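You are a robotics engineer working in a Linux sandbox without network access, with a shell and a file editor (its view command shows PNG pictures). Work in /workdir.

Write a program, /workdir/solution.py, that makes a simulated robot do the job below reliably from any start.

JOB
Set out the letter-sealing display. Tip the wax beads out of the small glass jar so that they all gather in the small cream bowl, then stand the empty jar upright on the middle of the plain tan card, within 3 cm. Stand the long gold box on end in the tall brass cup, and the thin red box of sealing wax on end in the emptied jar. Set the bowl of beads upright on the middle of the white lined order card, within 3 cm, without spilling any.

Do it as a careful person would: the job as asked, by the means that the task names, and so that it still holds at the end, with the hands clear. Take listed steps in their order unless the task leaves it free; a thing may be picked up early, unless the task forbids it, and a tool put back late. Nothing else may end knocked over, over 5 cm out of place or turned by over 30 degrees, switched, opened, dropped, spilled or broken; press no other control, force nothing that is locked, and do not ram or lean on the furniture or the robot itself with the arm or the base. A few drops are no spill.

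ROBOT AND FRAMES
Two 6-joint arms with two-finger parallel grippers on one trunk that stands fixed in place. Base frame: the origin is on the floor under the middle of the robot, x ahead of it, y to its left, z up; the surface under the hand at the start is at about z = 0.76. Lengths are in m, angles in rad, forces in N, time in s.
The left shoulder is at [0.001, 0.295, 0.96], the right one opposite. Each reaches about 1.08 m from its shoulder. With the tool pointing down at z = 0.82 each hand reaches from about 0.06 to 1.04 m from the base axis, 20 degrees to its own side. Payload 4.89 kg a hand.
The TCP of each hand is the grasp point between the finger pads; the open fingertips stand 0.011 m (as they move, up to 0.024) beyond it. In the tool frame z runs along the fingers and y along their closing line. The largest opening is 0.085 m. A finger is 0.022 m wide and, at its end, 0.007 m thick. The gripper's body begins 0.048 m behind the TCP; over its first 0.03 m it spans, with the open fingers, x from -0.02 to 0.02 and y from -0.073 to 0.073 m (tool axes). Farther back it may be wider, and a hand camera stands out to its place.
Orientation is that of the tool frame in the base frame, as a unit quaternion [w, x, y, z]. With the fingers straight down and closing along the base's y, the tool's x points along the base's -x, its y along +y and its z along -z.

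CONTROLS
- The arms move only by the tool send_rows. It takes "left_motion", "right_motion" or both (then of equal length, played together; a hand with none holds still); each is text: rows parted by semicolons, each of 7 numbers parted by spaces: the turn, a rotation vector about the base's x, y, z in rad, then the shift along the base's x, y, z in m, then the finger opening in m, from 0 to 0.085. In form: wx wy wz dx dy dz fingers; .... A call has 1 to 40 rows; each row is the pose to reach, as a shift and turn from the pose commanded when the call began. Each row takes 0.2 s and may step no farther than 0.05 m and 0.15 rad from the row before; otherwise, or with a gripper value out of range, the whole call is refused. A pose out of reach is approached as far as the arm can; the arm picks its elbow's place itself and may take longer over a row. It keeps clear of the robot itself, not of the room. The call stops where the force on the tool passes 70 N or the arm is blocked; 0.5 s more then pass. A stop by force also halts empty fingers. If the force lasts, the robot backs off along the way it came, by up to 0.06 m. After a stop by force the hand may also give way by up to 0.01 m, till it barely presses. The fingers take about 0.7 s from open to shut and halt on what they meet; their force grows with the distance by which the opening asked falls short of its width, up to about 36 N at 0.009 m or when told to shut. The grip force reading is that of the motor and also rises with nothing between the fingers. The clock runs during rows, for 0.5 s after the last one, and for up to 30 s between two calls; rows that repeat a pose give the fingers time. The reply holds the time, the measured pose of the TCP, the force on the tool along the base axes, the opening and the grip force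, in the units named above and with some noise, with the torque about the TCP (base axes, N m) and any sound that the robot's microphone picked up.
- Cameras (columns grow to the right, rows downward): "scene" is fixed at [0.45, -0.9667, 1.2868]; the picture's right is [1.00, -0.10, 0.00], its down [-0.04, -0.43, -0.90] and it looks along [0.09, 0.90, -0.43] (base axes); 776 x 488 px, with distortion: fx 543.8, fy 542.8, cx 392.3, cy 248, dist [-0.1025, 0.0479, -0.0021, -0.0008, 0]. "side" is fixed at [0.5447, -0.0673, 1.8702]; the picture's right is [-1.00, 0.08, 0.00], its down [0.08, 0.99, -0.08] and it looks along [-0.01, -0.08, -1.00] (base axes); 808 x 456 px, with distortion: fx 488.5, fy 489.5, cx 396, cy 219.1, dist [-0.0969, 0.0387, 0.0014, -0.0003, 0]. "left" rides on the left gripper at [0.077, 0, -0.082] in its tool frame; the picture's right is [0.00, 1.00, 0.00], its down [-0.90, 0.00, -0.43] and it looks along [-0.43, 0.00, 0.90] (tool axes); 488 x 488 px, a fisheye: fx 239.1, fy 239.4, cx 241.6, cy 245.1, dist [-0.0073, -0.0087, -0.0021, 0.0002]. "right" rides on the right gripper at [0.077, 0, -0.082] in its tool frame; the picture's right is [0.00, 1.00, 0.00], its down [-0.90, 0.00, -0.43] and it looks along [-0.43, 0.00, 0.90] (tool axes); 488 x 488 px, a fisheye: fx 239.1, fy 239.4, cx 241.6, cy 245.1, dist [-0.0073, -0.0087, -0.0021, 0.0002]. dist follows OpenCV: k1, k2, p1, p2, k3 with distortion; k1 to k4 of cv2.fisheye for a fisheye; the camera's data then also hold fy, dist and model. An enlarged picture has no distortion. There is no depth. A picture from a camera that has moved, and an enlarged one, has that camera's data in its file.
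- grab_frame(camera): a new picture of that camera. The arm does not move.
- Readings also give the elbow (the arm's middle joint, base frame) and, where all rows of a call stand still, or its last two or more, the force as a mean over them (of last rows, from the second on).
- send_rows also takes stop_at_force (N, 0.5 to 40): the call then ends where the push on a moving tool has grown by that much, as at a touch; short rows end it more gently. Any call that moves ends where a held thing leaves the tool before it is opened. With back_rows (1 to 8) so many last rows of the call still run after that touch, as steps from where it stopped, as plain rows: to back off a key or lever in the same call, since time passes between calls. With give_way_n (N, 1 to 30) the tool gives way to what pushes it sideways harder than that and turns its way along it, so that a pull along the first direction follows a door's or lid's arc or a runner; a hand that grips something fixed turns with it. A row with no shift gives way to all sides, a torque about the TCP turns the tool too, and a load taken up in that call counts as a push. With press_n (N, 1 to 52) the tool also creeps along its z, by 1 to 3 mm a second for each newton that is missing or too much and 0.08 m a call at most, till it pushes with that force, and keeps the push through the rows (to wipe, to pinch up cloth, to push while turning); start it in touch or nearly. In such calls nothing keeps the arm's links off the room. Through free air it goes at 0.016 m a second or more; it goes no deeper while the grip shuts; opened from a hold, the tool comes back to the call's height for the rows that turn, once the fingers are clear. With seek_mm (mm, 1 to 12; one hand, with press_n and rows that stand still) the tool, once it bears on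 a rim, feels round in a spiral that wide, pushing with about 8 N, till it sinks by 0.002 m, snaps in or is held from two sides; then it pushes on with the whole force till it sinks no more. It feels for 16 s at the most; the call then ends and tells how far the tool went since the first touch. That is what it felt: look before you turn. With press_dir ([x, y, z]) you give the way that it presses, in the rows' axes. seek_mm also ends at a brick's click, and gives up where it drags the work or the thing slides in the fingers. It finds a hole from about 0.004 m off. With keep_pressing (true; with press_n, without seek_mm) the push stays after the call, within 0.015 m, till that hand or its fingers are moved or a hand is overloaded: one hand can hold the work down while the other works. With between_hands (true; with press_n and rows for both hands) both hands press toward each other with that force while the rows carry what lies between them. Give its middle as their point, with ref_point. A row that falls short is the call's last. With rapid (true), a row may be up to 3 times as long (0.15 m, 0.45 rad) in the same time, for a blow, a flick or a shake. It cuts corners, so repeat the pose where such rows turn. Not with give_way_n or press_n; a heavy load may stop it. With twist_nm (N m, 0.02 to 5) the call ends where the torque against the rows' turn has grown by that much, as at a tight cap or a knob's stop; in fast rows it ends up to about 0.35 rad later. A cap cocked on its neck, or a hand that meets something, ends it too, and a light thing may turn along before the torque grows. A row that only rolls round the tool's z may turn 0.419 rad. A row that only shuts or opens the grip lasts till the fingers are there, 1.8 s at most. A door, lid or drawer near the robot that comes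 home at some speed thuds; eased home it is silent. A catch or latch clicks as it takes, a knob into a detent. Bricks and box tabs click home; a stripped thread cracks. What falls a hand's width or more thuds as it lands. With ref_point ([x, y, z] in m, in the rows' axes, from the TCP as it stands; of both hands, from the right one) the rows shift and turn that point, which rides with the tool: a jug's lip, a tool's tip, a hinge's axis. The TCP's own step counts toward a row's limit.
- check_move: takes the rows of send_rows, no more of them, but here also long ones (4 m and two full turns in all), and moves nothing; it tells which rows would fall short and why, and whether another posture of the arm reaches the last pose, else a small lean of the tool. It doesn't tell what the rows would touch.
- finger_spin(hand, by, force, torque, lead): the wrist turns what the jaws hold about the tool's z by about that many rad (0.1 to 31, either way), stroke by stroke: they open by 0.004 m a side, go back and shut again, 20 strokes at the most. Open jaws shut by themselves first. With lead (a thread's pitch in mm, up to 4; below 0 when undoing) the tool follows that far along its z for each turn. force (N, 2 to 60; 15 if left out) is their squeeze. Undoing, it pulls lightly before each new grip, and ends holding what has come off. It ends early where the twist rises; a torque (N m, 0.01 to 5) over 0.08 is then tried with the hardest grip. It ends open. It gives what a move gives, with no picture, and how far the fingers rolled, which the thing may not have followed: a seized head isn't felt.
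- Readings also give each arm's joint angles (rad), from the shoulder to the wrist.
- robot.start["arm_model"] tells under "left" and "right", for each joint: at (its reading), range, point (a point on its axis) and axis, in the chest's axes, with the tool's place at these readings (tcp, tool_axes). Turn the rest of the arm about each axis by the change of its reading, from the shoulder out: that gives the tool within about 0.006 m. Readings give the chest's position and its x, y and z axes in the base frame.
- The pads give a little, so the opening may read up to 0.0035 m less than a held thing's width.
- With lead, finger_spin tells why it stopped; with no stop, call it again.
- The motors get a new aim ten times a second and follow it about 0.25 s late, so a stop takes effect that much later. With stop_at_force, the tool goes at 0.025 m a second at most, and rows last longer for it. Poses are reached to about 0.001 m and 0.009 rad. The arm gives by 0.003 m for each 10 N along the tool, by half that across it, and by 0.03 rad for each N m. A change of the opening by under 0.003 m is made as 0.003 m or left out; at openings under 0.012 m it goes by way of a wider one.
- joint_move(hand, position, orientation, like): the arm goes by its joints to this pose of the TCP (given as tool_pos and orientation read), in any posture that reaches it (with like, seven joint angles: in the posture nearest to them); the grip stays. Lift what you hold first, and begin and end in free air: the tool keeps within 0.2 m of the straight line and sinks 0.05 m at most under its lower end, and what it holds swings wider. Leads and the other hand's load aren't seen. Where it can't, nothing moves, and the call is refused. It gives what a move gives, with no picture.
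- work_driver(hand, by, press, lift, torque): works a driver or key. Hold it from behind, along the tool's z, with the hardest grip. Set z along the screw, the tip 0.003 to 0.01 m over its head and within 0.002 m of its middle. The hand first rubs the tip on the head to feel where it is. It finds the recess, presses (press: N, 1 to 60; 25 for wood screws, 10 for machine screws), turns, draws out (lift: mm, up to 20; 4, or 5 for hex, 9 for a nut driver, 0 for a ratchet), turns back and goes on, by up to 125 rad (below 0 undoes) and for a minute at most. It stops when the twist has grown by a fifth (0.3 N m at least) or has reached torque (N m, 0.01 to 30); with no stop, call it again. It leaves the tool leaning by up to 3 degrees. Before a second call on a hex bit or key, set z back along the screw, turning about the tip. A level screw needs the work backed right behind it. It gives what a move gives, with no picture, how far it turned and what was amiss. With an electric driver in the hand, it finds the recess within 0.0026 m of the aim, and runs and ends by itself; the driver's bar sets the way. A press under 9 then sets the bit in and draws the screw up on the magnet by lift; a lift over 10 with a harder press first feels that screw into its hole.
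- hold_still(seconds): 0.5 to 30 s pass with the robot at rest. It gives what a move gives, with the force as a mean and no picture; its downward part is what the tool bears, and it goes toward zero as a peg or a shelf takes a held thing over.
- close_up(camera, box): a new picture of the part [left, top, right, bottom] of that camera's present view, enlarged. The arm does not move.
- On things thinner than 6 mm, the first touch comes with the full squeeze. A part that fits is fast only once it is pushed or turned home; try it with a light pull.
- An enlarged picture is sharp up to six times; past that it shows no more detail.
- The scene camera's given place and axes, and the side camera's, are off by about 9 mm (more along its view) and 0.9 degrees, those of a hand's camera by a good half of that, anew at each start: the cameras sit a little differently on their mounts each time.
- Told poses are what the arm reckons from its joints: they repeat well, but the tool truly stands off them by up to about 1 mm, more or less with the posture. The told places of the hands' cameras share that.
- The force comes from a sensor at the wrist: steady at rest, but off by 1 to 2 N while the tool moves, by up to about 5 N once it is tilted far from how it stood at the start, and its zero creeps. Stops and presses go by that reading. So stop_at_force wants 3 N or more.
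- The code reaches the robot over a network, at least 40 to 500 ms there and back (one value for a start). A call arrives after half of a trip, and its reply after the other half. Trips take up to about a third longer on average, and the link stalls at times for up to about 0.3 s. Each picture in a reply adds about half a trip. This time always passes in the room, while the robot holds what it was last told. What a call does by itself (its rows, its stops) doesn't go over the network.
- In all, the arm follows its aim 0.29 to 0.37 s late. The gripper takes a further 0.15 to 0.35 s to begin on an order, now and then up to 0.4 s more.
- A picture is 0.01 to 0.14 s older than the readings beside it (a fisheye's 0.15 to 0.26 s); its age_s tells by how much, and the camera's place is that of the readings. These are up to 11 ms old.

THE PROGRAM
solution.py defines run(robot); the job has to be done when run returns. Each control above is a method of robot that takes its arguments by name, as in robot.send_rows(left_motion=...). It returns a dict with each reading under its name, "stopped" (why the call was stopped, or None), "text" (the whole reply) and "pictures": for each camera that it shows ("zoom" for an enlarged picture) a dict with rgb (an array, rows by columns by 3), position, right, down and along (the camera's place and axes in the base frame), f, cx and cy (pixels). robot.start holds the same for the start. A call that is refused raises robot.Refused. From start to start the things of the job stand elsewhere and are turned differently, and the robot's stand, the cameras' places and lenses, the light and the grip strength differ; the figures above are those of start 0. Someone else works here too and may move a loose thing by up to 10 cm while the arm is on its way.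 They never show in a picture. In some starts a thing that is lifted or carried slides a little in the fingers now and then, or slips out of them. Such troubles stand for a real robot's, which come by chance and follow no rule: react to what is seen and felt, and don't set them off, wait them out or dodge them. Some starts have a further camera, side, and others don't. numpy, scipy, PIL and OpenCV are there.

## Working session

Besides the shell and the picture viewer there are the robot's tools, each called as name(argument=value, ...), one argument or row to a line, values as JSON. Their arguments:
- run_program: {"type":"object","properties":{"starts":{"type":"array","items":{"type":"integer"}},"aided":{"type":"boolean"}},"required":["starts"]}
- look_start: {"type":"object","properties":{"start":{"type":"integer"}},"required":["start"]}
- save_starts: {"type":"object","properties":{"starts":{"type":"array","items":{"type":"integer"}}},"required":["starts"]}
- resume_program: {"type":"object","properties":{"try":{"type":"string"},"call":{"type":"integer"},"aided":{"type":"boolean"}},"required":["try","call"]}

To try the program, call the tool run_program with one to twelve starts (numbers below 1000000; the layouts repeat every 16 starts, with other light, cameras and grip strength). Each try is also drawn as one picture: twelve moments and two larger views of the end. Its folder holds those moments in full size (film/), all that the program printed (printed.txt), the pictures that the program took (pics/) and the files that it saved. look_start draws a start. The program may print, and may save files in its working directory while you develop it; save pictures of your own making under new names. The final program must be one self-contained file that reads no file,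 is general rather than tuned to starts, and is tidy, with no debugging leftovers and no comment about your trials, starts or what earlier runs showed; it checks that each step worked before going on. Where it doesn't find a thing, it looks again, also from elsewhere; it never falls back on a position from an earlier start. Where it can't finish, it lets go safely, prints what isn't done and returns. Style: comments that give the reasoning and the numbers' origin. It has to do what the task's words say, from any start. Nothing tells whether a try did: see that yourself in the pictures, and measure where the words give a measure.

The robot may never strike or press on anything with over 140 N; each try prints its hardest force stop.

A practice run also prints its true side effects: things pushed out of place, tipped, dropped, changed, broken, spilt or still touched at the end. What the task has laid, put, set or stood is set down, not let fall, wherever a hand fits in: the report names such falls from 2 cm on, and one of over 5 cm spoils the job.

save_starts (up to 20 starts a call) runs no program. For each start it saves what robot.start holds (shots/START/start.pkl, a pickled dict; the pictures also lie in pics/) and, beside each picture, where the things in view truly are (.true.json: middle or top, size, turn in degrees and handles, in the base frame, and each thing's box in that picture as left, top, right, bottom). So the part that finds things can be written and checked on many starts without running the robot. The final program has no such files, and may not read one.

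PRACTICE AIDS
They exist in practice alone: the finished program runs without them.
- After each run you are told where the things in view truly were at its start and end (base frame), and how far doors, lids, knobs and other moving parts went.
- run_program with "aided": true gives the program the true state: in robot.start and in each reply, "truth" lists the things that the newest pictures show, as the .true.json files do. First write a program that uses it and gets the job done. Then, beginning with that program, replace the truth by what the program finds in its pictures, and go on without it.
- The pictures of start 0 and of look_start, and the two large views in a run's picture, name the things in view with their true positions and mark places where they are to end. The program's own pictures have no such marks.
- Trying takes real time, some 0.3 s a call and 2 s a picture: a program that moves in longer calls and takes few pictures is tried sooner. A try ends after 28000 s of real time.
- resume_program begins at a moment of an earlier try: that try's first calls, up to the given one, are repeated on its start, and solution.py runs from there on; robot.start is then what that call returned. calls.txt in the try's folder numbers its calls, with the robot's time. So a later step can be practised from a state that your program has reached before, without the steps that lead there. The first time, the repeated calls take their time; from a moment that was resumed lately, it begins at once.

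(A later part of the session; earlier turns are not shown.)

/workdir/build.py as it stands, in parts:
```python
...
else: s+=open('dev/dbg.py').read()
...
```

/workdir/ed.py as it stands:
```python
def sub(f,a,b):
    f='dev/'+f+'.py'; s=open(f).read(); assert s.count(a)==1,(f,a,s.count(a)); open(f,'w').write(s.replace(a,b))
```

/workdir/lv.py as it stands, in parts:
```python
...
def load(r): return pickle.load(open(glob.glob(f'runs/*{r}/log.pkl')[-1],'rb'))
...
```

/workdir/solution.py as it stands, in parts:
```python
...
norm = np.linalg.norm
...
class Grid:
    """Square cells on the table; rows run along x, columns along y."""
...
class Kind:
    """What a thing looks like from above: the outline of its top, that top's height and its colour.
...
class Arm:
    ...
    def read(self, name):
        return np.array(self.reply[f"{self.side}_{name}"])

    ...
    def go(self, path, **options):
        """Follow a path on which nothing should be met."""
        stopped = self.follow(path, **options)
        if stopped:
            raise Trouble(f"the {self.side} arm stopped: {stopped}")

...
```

View /workdir/v/a.png

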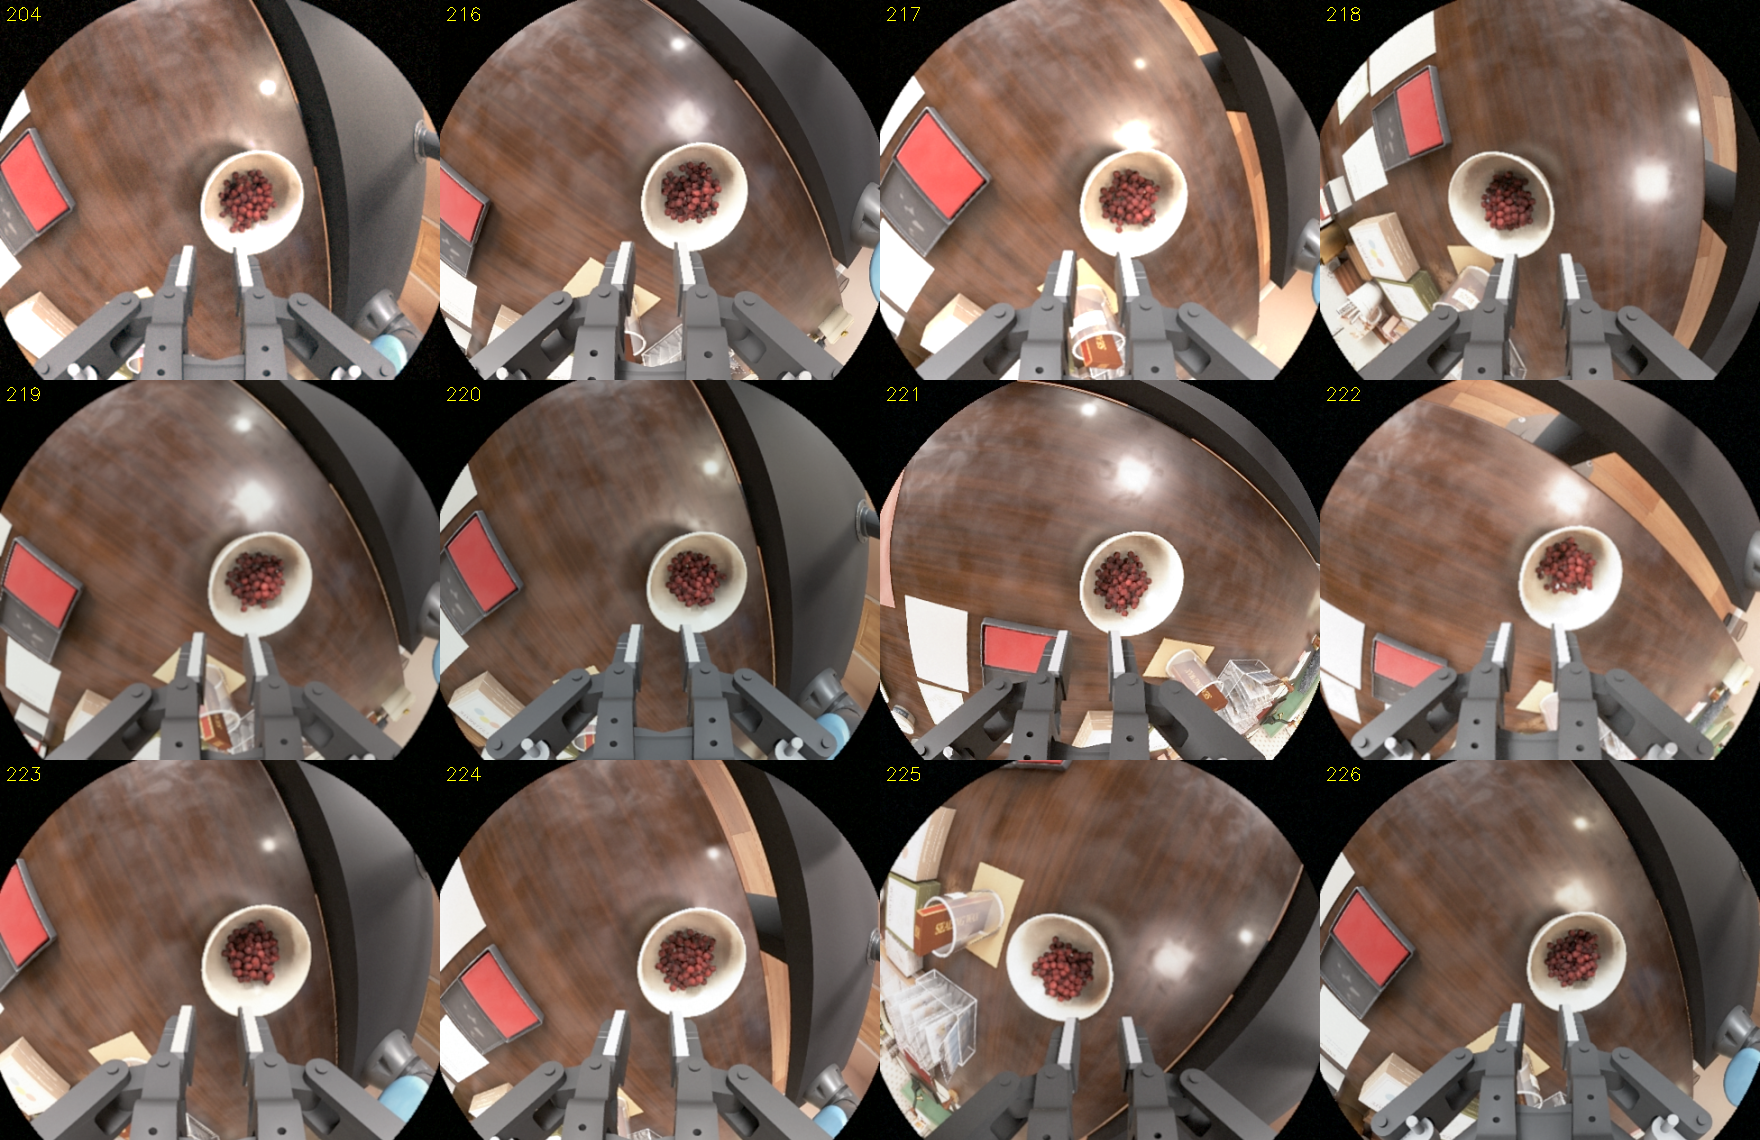

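View /workdir/runs/034_start224/film.png

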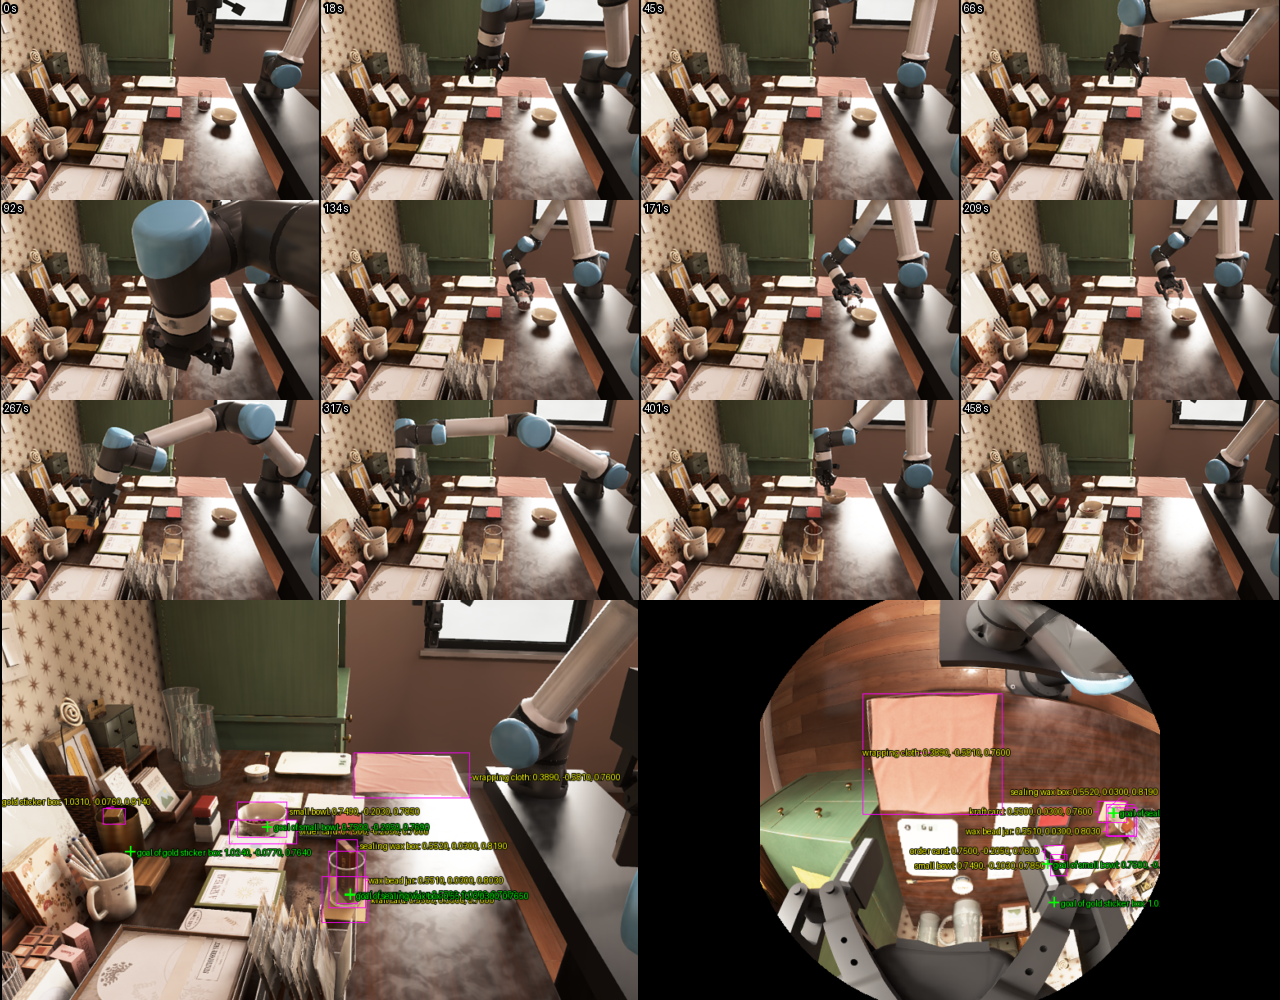

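```bash
cd /workdir; cat build.py; python build.py final; awk 'length>120{print FILENAME": "FNR": "length}' solution.py; grep -nE 'DBG|note\(|pickle|open\(|truth|\.last|\.all\b|start [0-9]|trial|earlier run' solution.py; python - <<'E'
import ast,re,collections
src=open('/workdir/solution.py').read(); tree=ast.parse(src)
names=collections.Counter(re.findall(r'[A-Za-z_][A-Za-z_0-9]*',src))
defs=[n.name for n in ast.walk(tree) if isinstance(n,(ast.FunctionDef,ast.ClassDef))]
defs+=[t.id for n in tree.body if isinstance(n,ast.Assign) for t in ast.walk(n) if isinstance(t,ast.Name) and isinstance(t.ctx,ast.Store)]
defs+=[(a.asname or a.name) for n in tree.body if isinstance(n,(ast.Import,ast.ImportFrom)) for a in n.names]
print('unused',[d for d in set(defs) if names[d]<2])
attrs={n.attr for n in ast.walk(tree) if isinstance(n,ast.Attribute) and isinstance(n.ctx,ast.Store)}
loads={n.attr for n in ast.walk(tree) if isinstance(n,ast.Attribute) and isinstance(n.ctx,ast.Load)}
print('attrs never read',attrs-loads)
for f in ast.walk(tree):
    if isinstance(f,ast.FunctionDef):
        st={n.id for n in ast.walk(f) if isinstance(n,ast.Name) and isinstance(n.ctx,ast.Store)}|{a.arg for a in f.args.args}
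        ld={n.id for n in ast.walk(f) if isinstance(n,ast.Name) and isinstance(n.ctx,ast.Load)}
        u=st-ld-{'_','self'}
        if u: print(f.name,u)
E
sed -n 1,30p solution.py
```

```text
import re,sys
s=''.join(open(f'dev/{f}.py').read() for f in ['p0_head','p2_view','p3_find','p1_arm','p4_plan','p5_job'])
if 'final' in sys.argv: s=re.sub(r' *#DBG\n.*?#END\n','',s,flags=re.S)
else: s+=open('dev/dbg.py').read()
open('solution.py','w').write(s); compile(s,'solution.py','exec'); print(s.count('\n'),'lines')
1726 lines
114:        free = np.float32(np.all(rays @ middles.T < edge, axis=-1))
513:    seen = free.all(1)
695:    first = np.nonzero(~free[:, 25:-25].all(1) & (along < 0.02))[0].max(initial=0) + 1
unused []
attrs never read set()
from collections import Counter
from copy import copy
from itertools import combinations, product

import numpy as np
import cv2
from scipy.linalg import block_diag
from scipy.optimize import least_squares
from scipy.spatial.transform import Rotation

TABLE = 0.76
UP = np.array([0.0, 0.0, 1.0])
OPEN = 0.085
rad = np.radians
norm = np.linalg.norm


class Trouble(Exception):
    """A step did not work out; the message says what was seen or felt."""


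def turn(vector):
    return Rotation.from_rotvec(vector).as_matrix()


def turn_of(matrix):
    return Rotation.from_matrix(matrix).as_rotvec()


def cross(a, b):
```

```bash
cd /workdir; python - <<'E'
from ed import sub
sub('p0_head','from collections import Counter\n','''"""Set out the letter-sealing display.

Both hands first look the table over. That calibrates their cameras, finds the seven things of the job by
outline and colour, and gives a relief of everything else. Then, in the order asked: pour the beads and
stand the jar on the tan card, the gold box in the cup, the red box in the jar, the bowl on the order card.
Each grasp and each way is chosen for room and reach. A load is measured in the fingers as it is carried,
each step is checked from above, and a thing that has slipped or been moved is looked for and taken again.

Lengths are in m and in the base frame. A pose is a pair (p, R): the TCP's place and the tool's axes as columns.
"""
from collections import Counter
''')
sub('p0_head','TABLE = 0.76\nUP = np.array([0.0, 0.0, 1.0])\nOPEN = 0.085\n','TABLE = 0.76  # the stated height of the table top\nOPEN = 0.085  # the largest opening of the fingers\nUP = np.array([0.0, 0.0, 1.0])\n')
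sub('p3_find','JAR = Kind("glass jar"','''# Sizes and tints are the things' own, as the hands' cameras measure them; the cards are 5 x 3 inches and A6.
JAR = Kind("glass jar"''')
sub('p3_find','FAIR, SURE, CERTAIN = 0.62, 0.72, 0.87\n','''# Scores of a match. A thing in clear view scores over 0.9; its look-alikes about 0.6, and at most 0.85.
FAIR, SURE, CERTAIN = 0.62, 0.72, 0.87
''')
sub('p3_find','''    grid = Grid((0.12, -0.62), (1.16, 0.56), 0.002) if near''','''    # The whole table is what the arms reach; near a place, 0.08 is half the largest outline.
    grid = Grid((0.12, -0.62), (1.16, 0.56), 0.002) if near''')
sub('p5_job','''        wall = max([0.97]''','''        # The tall things along the wall begin just behind the farthest thing of the job, and not before x = 1.
        wall = max([0.97]''')
sub('p5_job','''        if abs(width - grip.width) > 0.0035:''','''        # The pads give by up to 3.5 mm; any other width means that the fingers missed, or caught something else.
        if abs(width - grip.width) > 0.0035:''')
sub('p5_job','''        arm.opening = max(0.0, width - 0.01)
''','''        arm.opening = max(0.0, width - 0.01)  # the full squeeze comes at 9 mm under the width
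''')
sub('p5_job','''        arm.go(way(heading, 45, 125), speed=0.03, spin=0.1)
''','''        # Slowly, so that the beads trickle and don't jump; 35 degrees past level, the last ones roll out.
        arm.go(way(heading, 45, 125), speed=0.03, spin=0.1)
''')
sub('p1_arm','''            off = [norm(p - q) / 0.006''','''            # Poses are reached to 0.001 m and 0.009 rad; several times that is a pose that wasn't reached.
            off = [norm(p - q) / 0.006''')
E
cp -r dev bak/13; python build.py final; awk 'length>120{print FILENAME": "FNR": "length}' solution.py; cp solution.py bak/final13.py
```

```text
1743 lines
```

run_program(
  starts=[227,228,229,230,231,232,233,234,235,236,237,238],
  aided=false,
)

```text
start 227: the program ran to its end; ended at 409 s after 218 calls; force stops 0; side effects: none; picture: runs/035_start227/film.png
truly, at the start (base frame, m): wax bead jar middle [0.398, -0.371, 0.802], turned -176.0 degrees; small bowl middle [0.376, -0.196, 0.784], turned -156.0 degrees; kraft card middle [0.55, -0.02, 0.76], turned -93.0 degrees; gold sticker box middle [0.87, -0.053, 0.775], turned 6.0 degrees; brass cup top [1.024, -0.127, 0.764], turned -90.0 degrees; sealing wax box middle [0.862, 0.072, 0.783], turned -90.0 degrees; bead jar top [0.398, -0.371, 0.764], turned -176.0 degrees; order card middle [0.75, -0.255, 0.76], turned -88.0 degrees; backing card middle [0.59, -0.41, 0.761], turned -92.0 degrees; ink pad middle [0.59, -0.28, 0.768], turned -90.0 degrees; sticker pack middle [0.546, 0.195, 0.817], turned -90.0 degrees; small print middle [0.744, -0.42, 0.761], its own corners [[0.675, -0.378, 0.76], [0.678, -0.467, 0.76], [0.813, -0.463, 0.76], [0.81, -0.373, 0.76]], 100% lying open; sticker pack middle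 [0.574, 0.2, 0.819], turned -90.0 degrees; sticker pack middle [0.588, 0.205, 0.821], turned -90.0 degrees; sticker pack middle [0.632, 0.182, 0.825], turned -90.0 degrees; sticker pack middle [0.616, 0.198, 0.817], turned -90.0 degrees
truly, at the end (base frame, m): wax bead jar middle [0.55, -0.019, 0.803], turned -163.0 degrees; small bowl middle [0.748, -0.254, 0.785], turned 159.0 degrees; kraft card middle [0.55, -0.02, 0.76], turned -93.0 degrees; gold sticker box middle [1.025, -0.124, 0.814], turned 138.0 degrees; brass cup top [1.024, -0.127, 0.764], turned -90.0 degrees; sealing wax box middle [0.548, -0.02, 0.819], turned -150.0 degrees; bead jar top [0.55, -0.019, 0.765], turned -163.0 degrees; order card middle [0.75, -0.255, 0.76], turned -88.0 degrees; wrapping cloth middle [0.389, -0.631, 0.76], its own corners [[0.233, -0.472, 0.761], [0.231, -0.775, 0.761], [0.535, -0.783, 0.761], [0.537, -0.481, 0.761]], 100% lying open
truly, parts that move: stamp frame slides from 0 (shut) to 14 (open) mm: -0 at the start, -0 to -0 on the way, -0 at the end; postal scale tare button slides from 0 (shut) to 2 (open) mm: -0 at the start, -0 to -0 on the way, -0 at the end; top pink notebook cover turns from 0 (shut) to 180 (open) degrees: -0 at the start, -0 to -0 on the way, -0 at the end

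start 228: the program ran to its end; ended at 607 s after 295 calls; force stops 0; side effects: none; picture: runs/035_start228/film.png
truly, at the start (base frame, m): wax bead jar middle [0.332, -0.214, 0.802], turned -44.0 degrees; small bowl middle [0.315, -0.095, 0.784], turned 96.0 degrees; kraft card middle [0.5, 0.08, 0.76], turned -93.0 degrees; gold sticker box middle [0.817, 0.133, 0.775], turned -92.0 degrees; brass cup top [0.974, -0.027, 0.764], turned -90.0 degrees; sealing wax box middle [0.812, 0.172, 0.783], turned -90.0 degrees; bead jar top [0.332, -0.214, 0.764], turned -44.0 degrees; order card middle [0.7, -0.155, 0.76], turned -88.0 degrees; sticker pack middle [0.582, 0.282, 0.825], turned -90.0 degrees; sticker pack middle [0.609, 0.284, 0.822], turned -90.0 degrees; sticker pack middle [0.595, 0.295, 0.819], turned -90.0 degrees; sticker pack middle [0.566, 0.298, 0.817], turned -90.0 degrees; sticker pack middle [0.538, 0.305, 0.821], turned -90.0 degrees; sticker pack middle [0.552, 0.313, 0.817], turned -90.0 degrees; sticker pack middle [0.524, 0.3, 0.819], turned -90.0 degrees; sticker pack middle [0.496, 0.295, 0.817], turned -90.0 degrees
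truly, at the end (base frame, m): wax bead jar middle [0.501, 0.079, 0.803], turned -62.0 degrees; small bowl middle [0.699, -0.154, 0.785], turned 47.0 degrees; kraft card middle [0.5, 0.08, 0.76], turned -93.0 degrees; gold sticker box middle [0.982, -0.023, 0.814], turned 91.0 degrees; brass cup top [0.974, -0.027, 0.764], turned -90.0 degrees; sealing wax box middle [0.501, 0.079, 0.819], turned 174.0 degrees; bead jar top [0.501, 0.079, 0.765], turned -62.0 degrees; order card middle [0.7, -0.155, 0.76], turned -88.0 degrees; wrapping cloth middle [0.339, -0.531, 0.76], its own corners [[0.183, -0.372, 0.761], [0.181, -0.675, 0.761], [0.485, -0.683, 0.761], [0.487, -0.381, 0.761]], 100% lying open; postal scale tare button middle [0.529, -0.605, 0.779], slid to -0.0 (shut 0.0, open 0.002); sticker pack middle [0.496, 0.295, 0.817], turned -90.0 degrees; sticker pack middle [0.524, 0.3, 0.819], turned -90.0 degrees; sticker pack middle [0.538, 0.305, 0.821], turned -90.0 degrees; sticker pack middle [0.552, 0.313, 0.817], turned -90.0 degrees
truly, parts that move: stamp frame slides from 0 (shut) to 14 (open) mm: -0 at the start, -0 to -0 on the way, -0 at the end; postal scale tare button slides from 0 (shut) to 2 (open) mm: -0 at the start, -0 to -0 on the way, -0 at the end
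Mishap: the right arm stopped: stopped in row 7 (right hand): the held thing left the tool; the commanded pose is now the measured one

start 229: the program ran to its end; ended at 436 s after 242 calls; force stops 0; side effects: none; picture: runs/035_start229/film.png
truly, at the start (base frame, m): wax bead jar middle [0.357, -0.213, 0.802], turned -75.0 degrees; small bowl middle [0.346, 0.091, 0.784], turned -26.0 degrees; kraft card middle [0.5, 0.18, 0.76], turned -93.0 degrees; gold sticker box middle [0.817, 0.233, 0.775], turned -92.0 degrees; brass cup top [0.974, 0.073, 0.764], turned -90.0 degrees; sealing wax box middle [0.812, 0.272, 0.783], turned -90.0 degrees; bead jar top [0.357, -0.213, 0.764], turned -75.0 degrees; order card middle [0.7, -0.055, 0.76], turned -88.0 degrees; backing card middle [0.54, -0.21, 0.761], turned -92.0 degrees; ink pad middle [0.54, -0.08, 0.768], turned -90.0 degrees; sticker pack middle [0.582, 0.382, 0.825], turned -90.0 degrees; sticker pack middle [0.609, 0.384, 0.822], turned -90.0 degrees; sticker pack middle [0.595, 0.395, 0.819], turned -90.0 degrees; sticker pack middle [0.538, 0.405, 0.821], turned -90.0 degrees; sticker pack middle [0.566, 0.398, 0.817], turned -90.0 degrees; sticker pack middle [0.552, 0.413, 0.817], turned -90.0 degrees
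truly, at the end (base frame, m): wax bead jar middle [0.499, 0.182, 0.803], turned -159.0 degrees; small bowl middle [0.701, -0.053, 0.785], turned -64.0 degrees; kraft card middle [0.5, 0.18, 0.76], turned -93.0 degrees; gold sticker box middle [0.98, 0.072, 0.814], turned 90.0 degrees; brass cup top [0.974, 0.073, 0.764], turned -90.0 degrees; sealing wax box middle [0.5, 0.18, 0.819], turned -162.0 degrees; bead jar top [0.499, 0.182, 0.765], turned -159.0 degrees; order card middle [0.7, -0.055, 0.76], turned -88.0 degrees; sticker pack middle [0.496, 0.395, 0.817], turned -90.0 degrees; sticker pack middle [0.524, 0.4, 0.819], turned -90.0 degrees; sticker pack middle [0.538, 0.405, 0.821], turned -90.0 degrees; wrapping cloth middle [0.339, -0.431, 0.76], its own corners [[0.183, -0.272, 0.761], [0.181, -0.575, 0.761], [0.485, -0.583, 0.761], [0.487, -0.281, 0.761]], 100% lying open; sticker pack middle [0.552, 0.413, 0.817], turned -90.0 degrees; postal scale tare button middle [0.529, -0.505, 0.779], slid to -0.0 (shut 0.0, open 0.002); sticker pack middle [0.566, 0.398, 0.817], turned -90.0 degrees; sticker pack middle [0.582, 0.382, 0.825], turned -90.0 degrees
truly, parts that move: postal scale tare button slides from 0 (shut) to 2 (open) mm: -0 at the start, -0 to -0 on the way, -0 at the end; stamp frame slides from 0 (shut) to 14 (open) mm: -0 at the start, -0 to -0 on the way, -0 at the end; second small drawer slides from 0 (shut) to 50 (open) mm: 0 at the start, 0 to 0 on the way, 0 at the end

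start 230: the program ran to its end; ended at 420 s after 227 calls; force stops 0; side effects: none; picture: runs/035_start230/film.png
truly, at the start (base frame, m): wax bead jar middle [0.382, -0.141, 0.802], turned -137.0 degrees; small bowl middle [0.321, 0.156, 0.784], turned 63.0 degrees; kraft card middle [0.5, 0.18, 0.76], turned -93.0 degrees; gold sticker box middle [0.816, 0.125, 0.775], turned -169.0 degrees; brass cup top [0.974, 0.073, 0.764], turned -90.0 degrees; sealing wax box middle [0.812, 0.272, 0.783], turned -90.0 degrees; bead jar top [0.382, -0.141, 0.764], turned -137.0 degrees; order card middle [0.7, -0.055, 0.76], turned -88.0 degrees; sticker pack middle [0.582, 0.382, 0.825], turned -90.0 degrees; sticker pack middle [0.609, 0.384, 0.822], turned -90.0 degrees; sticker pack middle [0.538, 0.405, 0.821], turned -90.0 degrees; sticker pack middle [0.595, 0.395, 0.819], turned -90.0 degrees; sticker pack middle [0.566, 0.398, 0.817], turned -90.0 degrees; sticker pack middle [0.524, 0.4, 0.819], turned -90.0 degrees; sticker pack middle [0.552, 0.413, 0.817], turned -90.0 degrees; sticker pack middle [0.496, 0.395, 0.817], turned -90.0 degrees
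truly, at the end (base frame, m): wax bead jar middle [0.5, 0.182, 0.803], turned 122.0 degrees; small bowl middle [0.7, -0.056, 0.785], turned 27.0 degrees; kraft card middle [0.5, 0.18, 0.76], turned -93.0 degrees; gold sticker box middle [0.979, 0.078, 0.814], turned -42.0 degrees; brass cup top [0.974, 0.073, 0.764], turned -90.0 degrees; sealing wax box middle [0.5, 0.184, 0.819], turned -162.0 degrees; bead jar top [0.5, 0.182, 0.765], turned 122.0 degrees; order card middle [0.7, -0.055, 0.76], turned -88.0 degrees; sticker pack middle [0.496, 0.395, 0.817], turned -90.0 degrees; sticker pack middle [0.524, 0.4, 0.819], turned -90.0 degrees; sticker pack middle [0.538, 0.405, 0.821], turned -90.0 degrees; wrapping cloth middle [0.339, -0.431, 0.76], its own corners [[0.183, -0.272, 0.761], [0.181, -0.575, 0.761], [0.485, -0.583, 0.761], [0.487, -0.281, 0.761]], 100% lying open; sticker pack middle [0.552, 0.413, 0.817], turned -90.0 degrees; postal scale tare button middle [0.529, -0.505, 0.779], slid to -0.0 (shut 0.0, open 0.002); sticker pack middle [0.566, 0.398, 0.817], turned -90.0 degrees; sticker pack middle [0.582, 0.382, 0.825], turned -90.0 degrees
truly, parts that move: postal scale tare button slides from 0 (shut) to 2 (open) mm: -0 at the start, -0 to -0 on the way, -0 at the end; stamp frame slides from 0 (shut) to 14 (open) mm: -0 at the start, -0 to -0 on the way, -0 at the end; second small drawer slides from 0 (shut) to 50 (open) mm: 0 at the start, 0 to 0 on the way, 0 at the end

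start 231: the program ran to its end; ended at 711 s after 322 calls; force stops 0; side effects: none; picture: runs/035_start231/film.png
truly, at the start (base frame, m): wax bead jar middle [0.284, -0.266, 0.802], turned -153.0 degrees; small bowl middle [0.363, 0.016, 0.784], turned -97.0 degrees; kraft card middle [0.5, 0.08, 0.76], turned -93.0 degrees; gold sticker box middle [0.817, 0.133, 0.775], turned -92.0 degrees; brass cup top [0.974, -0.027, 0.764], turned -90.0 degrees; sealing wax box middle [0.812, 0.172, 0.783], turned -90.0 degrees; bead jar top [0.284, -0.266, 0.764], turned -153.0 degrees; order card middle [0.7, -0.155, 0.76], turned -88.0 degrees; sticker pack middle [0.582, 0.282, 0.825], turned -90.0 degrees; sticker pack middle [0.609, 0.284, 0.822], turned -90.0 degrees; sticker pack middle [0.595, 0.295, 0.819], turned -90.0 degrees; greeting card box middle [0.683, 0.121, 0.793], turned -90.0 degrees; sticker pack middle [0.566, 0.298, 0.817], turned -90.0 degrees; gift tag box middle [0.705, 0.215, 0.793], turned -92.0 degrees; sticker pack middle [0.538, 0.305, 0.821], turned -90.0 degrees; sticker pack middle [0.552, 0.313, 0.817], turned -90.0 degrees
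truly, at the end (base frame, m): wax bead jar middle [0.497, 0.08, 0.803], turned 145.0 degrees; small bowl middle [0.701, -0.154, 0.785], turned -134.0 degrees; kraft card middle [0.5, 0.08, 0.76], turned -93.0 degrees; gold sticker box middle [0.984, -0.026, 0.814], turned 94.0 degrees; brass cup top [0.974, -0.027, 0.764], turned -90.0 degrees; sealing wax box middle [0.494, 0.081, 0.819], turned 162.0 degrees; bead jar top [0.497, 0.08, 0.765], turned 145.0 degrees; order card middle [0.7, -0.155, 0.76], turned -88.0 degrees; wrapping cloth middle [0.339, -0.531, 0.76], its own corners [[0.183, -0.372, 0.761], [0.181, -0.675, 0.761], [0.485, -0.683, 0.761], [0.487, -0.381, 0.761]], 100% lying open; postal scale tare button middle [0.529, -0.605, 0.779], slid to -0.0 (shut 0.0, open 0.002); sticker pack middle [0.496, 0.295, 0.817], turned -90.0 degrees; sticker pack middle [0.524, 0.3, 0.819], turned -90.0 degrees; sticker pack middle [0.538, 0.305, 0.821], turned -90.0 degrees; sticker pack middle [0.552, 0.313, 0.817], turned -90.0 degrees
truly, parts that move: stamp frame slides from 0 (shut) to 14 (open) mm: -0 at the start, -0 to -0 on the way, -0 at the end; postal scale tare button slides from 0 (shut) to 2 (open) mm: -0 at the start, -0 to -0 on the way, -0 at the end
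Mishap: the jar has slid in the fingers

start 232: the program ran to its end; ended at 514 s after 263 calls; force stops 0; side effects: none; picture: runs/035_start232/film.png
truly, at the start (base frame, m): wax bead jar middle [0.342, -0.199, 0.802], turned 172.0 degrees; small bowl middle [0.321, 0.051, 0.784], turned 70.0 degrees; kraft card middle [0.5, 0.08, 0.76], turned -93.0 degrees; gold sticker box middle [0.817, 0.133, 0.775], turned -92.0 degrees; brass cup top [0.974, -0.027, 0.764], turned -90.0 degrees; sealing wax box middle [0.812, 0.172, 0.783], turned -90.0 degrees; bead jar top [0.342, -0.199, 0.764], turned 172.0 degrees; order card middle [0.7, -0.155, 0.76], turned -88.0 degrees; clear lid middle [0.742, 0.327, 0.81], turned -91.0 degrees; sticker pack middle [0.609, 0.284, 0.822], turned -90.0 degrees; sticker pack middle [0.595, 0.295, 0.819], turned -90.0 degrees; sticker pack middle [0.582, 0.282, 0.825], turned -90.0 degrees; banded letter paper middle [0.742, 0.327, 0.8], turned -91.0 degrees; sticker pack middle [0.566, 0.298, 0.817], turned -90.0 degrees; sticker pack middle [0.552, 0.313, 0.817], turned -90.0 degrees; stationery box middle [0.742, 0.327, 0.801], turned -91.0 degrees
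truly, at the end (base frame, m): wax bead jar middle [0.502, 0.081, 0.803], turned 11.0 degrees; small bowl middle [0.7, -0.154, 0.785], turned 19.0 degrees; kraft card middle [0.5, 0.08, 0.76], turned -93.0 degrees; gold sticker box middle [0.98, -0.026, 0.814], turned 101.0 degrees; brass cup top [0.974, -0.027, 0.764], turned -90.0 degrees; sealing wax box middle [0.502, 0.081, 0.819], turned 162.0 degrees; bead jar top [0.502, 0.081, 0.765], turned 11.0 degrees; order card middle [0.7, -0.155, 0.76], turned -88.0 degrees; wrapping cloth middle [0.339, -0.531, 0.76], its own corners [[0.183, -0.372, 0.761], [0.181, -0.675, 0.761], [0.485, -0.683, 0.761], [0.487, -0.381, 0.761]], 100% lying open; postal scale tare button middle [0.529, -0.605, 0.779], slid to -0.0 (shut 0.0, open 0.002); sticker pack middle [0.496, 0.295, 0.817], turned -90.0 degrees; sticker pack middle [0.524, 0.3, 0.819], turned -90.0 degrees; sticker pack middle [0.538, 0.305, 0.821], turned -90.0 degrees; sticker pack middle [0.552, 0.313, 0.817], turned -90.0 degrees
truly, parts that move: stamp frame slides from 0 (shut) to 14 (open) mm: -0 at the start, -0 to -0 on the way, -0 at the end; postal scale tare button slides from 0 (shut) to 2 (open) mm: -0 at the start, -0 to -0 on the way, -0 at the end

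start 233: the program ran to its end; ended at 496 s after 238 calls; force stops 0; side effects: none; picture: runs/035_start233/film.png
truly, at the start (base frame, m): wax bead jar middle [0.392, -0.202, 0.802], turned -23.0 degrees; small bowl middle [0.421, -0.02, 0.784], turned -84.0 degrees; kraft card middle [0.55, 0.08, 0.76], turned -93.0 degrees; gold sticker box middle [0.867, 0.133, 0.775], turned -92.0 degrees; brass cup top [1.024, -0.027, 0.764], turned -90.0 degrees; sealing wax box middle [0.862, 0.172, 0.783], turned -90.0 degrees; bead jar top [0.392, -0.202, 0.764], turned -23.0 degrees; order card middle [0.75, -0.155, 0.76], turned -88.0 degrees; sticker pack middle [0.632, 0.282, 0.825], turned -90.0 degrees; sticker pack middle [0.574, 0.3, 0.819], turned -90.0 degrees; sticker pack middle [0.588, 0.305, 0.821], turned -90.0 degrees; sticker pack middle [0.546, 0.295, 0.817], turned -90.0 degrees; sticker pack middle [0.616, 0.298, 0.817], turned -90.0 degrees; sticker pack middle [0.602, 0.313, 0.817], turned -90.0 degrees; sticker pack middle [0.659, 0.284, 0.822], turned -90.0 degrees; sticker pack middle [0.645, 0.295, 0.819], turned -90.0 degrees
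truly, at the end (base frame, m): wax bead jar middle [0.551, 0.079, 0.803], turned 1.0 degrees; small bowl middle [0.751, -0.155, 0.785], turned -121.0 degrees; kraft card middle [0.55, 0.08, 0.76], turned -93.0 degrees; gold sticker box middle [1.027, -0.025, 0.814], turned 138.0 degrees; brass cup top [1.024, -0.027, 0.764], turned -90.0 degrees; sealing wax box middle [0.551, 0.08, 0.819], turned -162.0 degrees; bead jar top [0.551, 0.079, 0.765], turned 1.0 degrees; order card middle [0.75, -0.155, 0.76], turned -88.0 degrees; wrapping cloth middle [0.389, -0.531, 0.76], its own corners [[0.233, -0.372, 0.761], [0.231, -0.675, 0.761], [0.535, -0.683, 0.761], [0.537, -0.381, 0.761]], 100% lying open; sticker pack middle [0.546, 0.295, 0.817], turned -90.0 degrees
truly, parts that move: stamp frame slides from 0 (shut) to 14 (open) mm: -0 at the start, -0 to -0 on the way, -0 at the end; postal scale tare button slides from 0 (shut) to 2 (open) mm: -0 at the start, -0 to -0 on the way, -0 at the end

start 234: the program ran to its end; ended at 459 s after 222 calls; force stops 0; side effects: none; picture: runs/035_start234/film.png
truly, at the start (base frame, m): wax bead jar middle [0.308, -0.352, 0.802], turned -57.0 degrees; small bowl middle [0.456, -0.149, 0.784], turned -84.0 degrees; kraft card middle [0.55, -0.02, 0.76], turned -93.0 degrees; gold sticker box middle [0.866, -0.015, 0.775], turned -2.0 degrees; brass cup top [1.024, -0.127, 0.764], turned -90.0 degrees; sealing wax box middle [0.862, 0.072, 0.783], turned -90.0 degrees; bead jar top [0.308, -0.352, 0.764], turned -57.0 degrees; order card middle [0.75, -0.255, 0.76], turned -88.0 degrees; sticker pack middle [0.546, 0.195, 0.817], turned -90.0 degrees; sticker pack middle [0.574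, 0.2, 0.819], turned -90.0 degrees; sticker pack middle [0.632, 0.182, 0.825], turned -90.0 degrees; sticker pack middle [0.588, 0.205, 0.821], turned -90.0 degrees; sticker pack middle [0.616, 0.198, 0.817], turned -90.0 degrees; sticker pack middle [0.602, 0.213, 0.817], turned -90.0 degrees; sticker pack middle [0.659, 0.184, 0.822], turned -90.0 degrees; sticker pack middle [0.645, 0.195, 0.819], turned -90.0 degrees
truly, at the end (base frame, m): wax bead jar middle [0.552, -0.022, 0.803], turned -45.0 degrees; small bowl middle [0.751, -0.257, 0.785], turned -84.0 degrees; kraft card middle [0.55, -0.02, 0.76], turned -93.0 degrees; gold sticker box middle [1.03, -0.126, 0.814], turned 101.0 degrees; brass cup top [1.024, -0.127, 0.764], turned -90.0 degrees; sealing wax box middle [0.552, -0.022, 0.819], turned -150.0 degrees; bead jar top [0.552, -0.022, 0.765], turned -45.0 degrees; order card middle [0.75, -0.255, 0.76], turned -88.0 degrees; wrapping cloth middle [0.389, -0.631, 0.76], its own corners [[0.233, -0.472, 0.761], [0.231, -0.775, 0.761], [0.535, -0.783, 0.761], [0.537, -0.481, 0.761]], 100% lying open
truly, parts that move: stamp frame slides from 0 (shut) to 14 (open) mm: -0 at the start, -0 to -0 on the way, -0 at the end; postal scale tare button slides from 0 (shut) to 2 (open) mm: -0 at the start, -0 to -0 on the way, -0 at the end; top pink notebook cover turns from 0 (shut) to 180 (open) degrees: -0 at the start, -0 to -0 on the way, -0 at the end

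start 235: the program ran to its end; ended at 432 s after 228 calls; force stops 0; side effects: none; picture: runs/035_start235/film.png
truly, at the start (base frame, m): wax bead jar middle [0.387, -0.345, 0.802], turned 152.0 degrees; small bowl middle [0.344, -0.031, 0.784], turned 66.0 degrees; kraft card middle [0.5, 0.03, 0.76], turned -93.0 degrees; gold sticker box middle [0.81, -0.04, 0.775], turned 176.0 degrees; brass cup top [0.974, -0.077, 0.764], turned -90.0 degrees; sealing wax box middle [0.812, 0.122, 0.783], turned -90.0 degrees; bead jar top [0.387, -0.345, 0.764], turned 152.0 degrees; order card middle [0.7, -0.205, 0.76], turned -88.0 degrees; sticker pack middle [0.582, 0.232, 0.825], turned -90.0 degrees; sticker pack middle [0.609, 0.234, 0.822], turned -90.0 degrees; sticker pack middle [0.538, 0.255, 0.821], turned -90.0 degrees; sticker pack middle [0.524, 0.25, 0.819], turned -90.0 degrees; sticker pack middle [0.566, 0.248, 0.817], turned -90.0 degrees; sticker pack middle [0.595, 0.245, 0.819], turned -90.0 degrees; sticker pack middle [0.496, 0.245, 0.817], turned -90.0 degrees; sticker pack middle [0.552, 0.263, 0.817], turned -90.0 degrees
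truly, at the end (base frame, m): wax bead jar middle [0.499, 0.032, 0.803], turned 157.0 degrees; small bowl middle [0.701, -0.203, 0.785], turned 19.0 degrees; kraft card middle [0.5, 0.03, 0.76], turned -93.0 degrees; gold sticker box middle [0.984, -0.079, 0.814], turned 65.0 degrees; brass cup top [0.974, -0.077, 0.764], turned -90.0 degrees; sealing wax box middle [0.5, 0.032, 0.819], turned 162.0 degrees; bead jar top [0.499, 0.032, 0.765], turned 157.0 degrees; order card middle [0.7, -0.205, 0.76], turned -88.0 degrees; wrapping cloth middle [0.339, -0.581, 0.76], its own corners [[0.183, -0.422, 0.761], [0.181, -0.725, 0.761], [0.485, -0.733, 0.761], [0.487, -0.431, 0.761]], 100% lying open; postal scale tare button middle [0.529, -0.655, 0.779], slid to -0.0 (shut 0.0, open 0.002)
truly, parts that move: stamp frame slides from 0 (shut) to 14 (open) mm: -0 at the start, -0 to -0 on the way, -0 at the end; postal scale tare button slides from 0 (shut) to 2 (open) mm: -0 at the start, -0 to -0 on the way, -0 at the end; top pink notebook cover turns from 0 (shut) to 180 (open) degrees: -0 at the start, -0 to -0 on the way, -0 at the end

start 236: the program ran to its end; ended at 465 s after 244 calls; force stops 0; side effects: none; picture: runs/035_start236/film.png
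truly, at the start (base frame, m): wax bead jar middle [0.277, -0.183, 0.802], turned 46.0 degrees; small bowl middle [0.291, -0.044, 0.784], turned 16.0 degrees; kraft card middle [0.5, 0.08, 0.76], turned -93.0 degrees; gold sticker box middle [0.817, 0.133, 0.775], turned -92.0 degrees; brass cup top [0.974, -0.027, 0.764], turned -90.0 degrees; sealing wax box middle [0.812, 0.172, 0.783], turned -90.0 degrees; bead jar top [0.277, -0.183, 0.764], turned 46.0 degrees; order card middle [0.7, -0.155, 0.76], turned -88.0 degrees; sticker pack middle [0.582, 0.282, 0.825], turned -90.0 degrees; sticker pack middle [0.538, 0.305, 0.821], turned -90.0 degrees; sticker pack middle [0.524, 0.3, 0.819], turned -90.0 degrees; sticker pack middle [0.496, 0.295, 0.817], turned -90.0 degrees; sticker pack middle [0.609, 0.284, 0.822], turned -90.0 degrees; sticker pack middle [0.566, 0.298, 0.817], turned -90.0 degrees; sticker pack middle [0.595, 0.295, 0.819], turned -90.0 degrees; sticker pack middle [0.552, 0.313, 0.817], turned -90.0 degrees
truly, at the end (base frame, m): wax bead jar middle [0.5, 0.079, 0.803], turned -19.0 degrees; small bowl middle [0.701, -0.154, 0.785], turned -30.0 degrees; kraft card middle [0.5, 0.08, 0.76], turned -93.0 degrees; gold sticker box middle [0.977, -0.028, 0.814], turned 92.0 degrees; brass cup top [0.974, -0.027, 0.764], turned -90.0 degrees; sealing wax box middle [0.498, 0.078, 0.819], turned 162.0 degrees; bead jar top [0.5, 0.079, 0.765], turned -19.0 degrees; order card middle [0.7, -0.155, 0.76], turned -88.0 degrees; wrapping cloth middle [0.339, -0.531, 0.76], its own corners [[0.183, -0.372, 0.761], [0.181, -0.675, 0.761], [0.485, -0.683, 0.761], [0.487, -0.381, 0.761]], 100% lying open; postal scale tare button middle [0.529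, -0.605, 0.779], slid to -0.0 (shut 0.0, open 0.002); sticker pack middle [0.496, 0.295, 0.817], turned -90.0 degrees; sticker pack middle [0.524, 0.3, 0.819], turned -90.0 degrees; sticker pack middle [0.538, 0.305, 0.821], turned -90.0 degrees; sticker pack middle [0.552, 0.313, 0.817], turned -90.0 degrees
truly, parts that move: stamp frame slides from 0 (shut) to 14 (open) mm: -0 at the start, -0 to -0 on the way, -0 at the end; postal scale tare button slides from 0 (shut) to 2 (open) mm: -0 at the start, -0 to -0 on the way, -0 at the end

start 237: the program ran to its end; ended at 450 s after 239 calls; force stops 0; side effects: none; picture: runs/035_start237/film.png
truly, at the start (base frame, m): wax bead jar middle [0.266, -0.093, 0.802], turned 160.0 degrees; small bowl middle [0.38, -0.084, 0.784], turned -2.0 degrees; kraft card middle [0.5, 0.08, 0.76], turned -93.0 degrees; gold sticker box middle [0.817, 0.133, 0.775], turned -92.0 degrees; brass cup top [0.974, -0.027, 0.764], turned -90.0 degrees; sealing wax box middle [0.812, 0.172, 0.783], turned -90.0 degrees; bead jar top [0.266, -0.093, 0.764], turned 160.0 degrees; order card middle [0.7, -0.155, 0.76], turned -88.0 degrees; sticker pack middle [0.582, 0.282, 0.825], turned -90.0 degrees; sticker pack middle [0.609, 0.284, 0.822], turned -90.0 degrees; sticker pack middle [0.538, 0.305, 0.821], turned -90.0 degrees; sticker pack middle [0.595, 0.295, 0.819], turned -90.0 degrees; sticker pack middle [0.566, 0.298, 0.817], turned -90.0 degrees; sticker pack middle [0.524, 0.3, 0.819], turned -90.0 degrees; sticker pack middle [0.552, 0.313, 0.817], turned -90.0 degrees; sticker pack middle [0.496, 0.295, 0.817], turned -90.0 degrees
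truly, at the end (base frame, m): wax bead jar middle [0.505, 0.082, 0.803], turned 171.0 degrees; small bowl middle [0.701, -0.154, 0.785], turned -26.0 degrees; kraft card middle [0.5, 0.08, 0.76], turned -93.0 degrees; gold sticker box middle [0.98, -0.027, 0.814], turned 89.0 degrees; brass cup top [0.974, -0.027, 0.764], turned -90.0 degrees; sealing wax box middle [0.506, 0.082, 0.819], turned -162.0 degrees; bead jar top [0.505, 0.082, 0.765], turned 171.0 degrees; order card middle [0.7, -0.155, 0.76], turned -88.0 degrees; wrapping cloth middle [0.339, -0.531, 0.76], its own corners [[0.183, -0.372, 0.761], [0.181, -0.675, 0.761], [0.485, -0.683, 0.761], [0.487, -0.381, 0.761]], 100% lying open; sticker pack middle [0.496, 0.295, 0.817], turned -90.0 degrees; sticker pack middle [0.524, 0.3, 0.819], turned -90.0 degrees; sticker pack middle [0.538, 0.305, 0.821], turned -90.0 degrees; sticker pack middle [0.552, 0.313, 0.817], turned -90.0 degrees
truly, parts that move: stamp frame slides from 0 (shut) to 14 (open) mm: -0 at the start, -0 to -0 on the way, -0 at the end; postal scale tare button slides from 0 (shut) to 2 (open) mm: -0 at the start, -0 to -0 on the way, -0 at the end

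start 238: the program ran to its end; ended at 418 s after 226 calls; force stops 0; side effects: none; picture: runs/035_start238/film.png
truly, at the start (base frame, m): wax bead jar middle [0.468, -0.075, 0.802], turned 6.0 degrees; small bowl middle [0.341, -0.002, 0.784], turned -25.0 degrees; kraft card middle [0.55, 0.13, 0.76], turned -93.0 degrees; gold sticker box middle [0.859, 0.02, 0.775], turned -179.0 degrees; brass cup top [0.951, -0.032, 0.764], turned 179.0 degrees; sealing wax box middle [0.862, 0.222, 0.783], turned -90.0 degrees; bead jar top [0.468, -0.075, 0.764], turned 6.0 degrees; order card middle [0.75, -0.105, 0.76], turned -88.0 degrees; sticker pack middle [0.632, 0.332, 0.825], turned -90.0 degrees; sticker pack middle [0.588, 0.355, 0.821], turned -90.0 degrees; sticker pack middle [0.659, 0.334, 0.822], turned -90.0 degrees; sticker pack middle [0.574, 0.35, 0.819], turned -90.0 degrees; sticker pack middle [0.616, 0.348, 0.817], turned -90.0 degrees; sticker pack middle [0.645, 0.345, 0.819], turned -90.0 degrees; sticker pack middle [0.546, 0.345, 0.817], turned -90.0 degrees; sticker pack middle [0.602, 0.363, 0.817], turned -90.0 degrees
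truly, at the end (base frame, m): wax bead jar middle [0.55, 0.13, 0.803], turned 101.0 degrees; small bowl middle [0.75, -0.104, 0.785], turned -61.0 degrees; kraft card middle [0.55, 0.13, 0.76], turned -93.0 degrees; gold sticker box middle [0.957, -0.031, 0.814], turned 103.0 degrees; brass cup top [0.951, -0.032, 0.764], turned 179.0 degrees; sealing wax box middle [0.548, 0.13, 0.819], turned -162.0 degrees; bead jar top [0.55, 0.13, 0.765], turned 101.0 degrees; order card middle [0.75, -0.105, 0.76], turned -88.0 degrees; wrapping cloth middle [0.389, -0.481, 0.76], its own corners [[0.233, -0.322, 0.761], [0.231, -0.625, 0.761], [0.535, -0.633, 0.761], [0.537, -0.331, 0.761]], 100% lying open; sticker pack middle [0.546, 0.345, 0.817], turned -90.0 degrees; sticker pack middle [0.574, 0.35, 0.819], turned -90.0 degrees; postal scale tare button middle [0.579, -0.555, 0.779], slid to -0.0 (shut 0.0, open 0.002); sticker pack middle [0.588, 0.355, 0.821], turned -90.0 degrees; sticker pack middle [0.602, 0.363, 0.817], turned -90.0 degrees
truly, parts that move: postal scale tare button slides from 0 (shut) to 2 (open) mm: -0 at the start, -0 to -0 on the way, -0 at the end; stamp frame slides from 0 (shut) to 14 (open) mm: -0 at the start, -0 to -0 on the way, -0 at the end
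```

```bash
cd /workdir; cat runs/035_start228/printed.txt runs/035_start231/printed.txt; cat > t66.py <<'E'
import sys,glob,json,cv2,numpy as np,os
# last four hand views of each try: bowl, cup, jar checks
ims=[]
for d in sorted(glob.glob('runs/%s_start*'%sys.argv[1])):
    fs=sorted(f for f in glob.glob(d+'/pics/*.png') if f.endswith(('_left.png','_right.png')))
    best=None
    for f in fs[::-1][:9]:
        j=json.load(open(f[:-3]+'json')); p=j['position']
        if 0.6<p[0]<0.82 and -0.33<p[1]<0.0 and p[2]>1.0: best=f; break
    im=cv2.imread(best or fs[-4]); im=cv2.resize(im,(440,440),interpolation=cv2.INTER_AREA)[:360]
    cv2.putText(im,d[-3:]+' '+os.path.basename(best or 'x')[:3],(5,20),0,0.6,(0,255,255),1); ims.append(im)
while len(ims)%4: ims.append(0*ims[0])
cv2.imwrite('v/a.png',np.vstack([np.hstack(ims[i:i+4]) for i in range(0,len(ims),4)]))
E
python t66.py 035; grep -n -i -E 'left the tool|thud|sound' runs/035_start228/calls.txt runs/035_start231/calls.txt | cut -c1-200; head -3 runs/035_start228/calls.txt | cut -c1-200
```

```text
Mishap: the right arm stopped: stopped in row 7 (right hand): the held thing left the tool; the commanded pose is now the measured one
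Mishap: the jar has slid in the fingers
1 3.3 s send_rows
2 5.6 s send_rows
3 6.9 s hold_still
```

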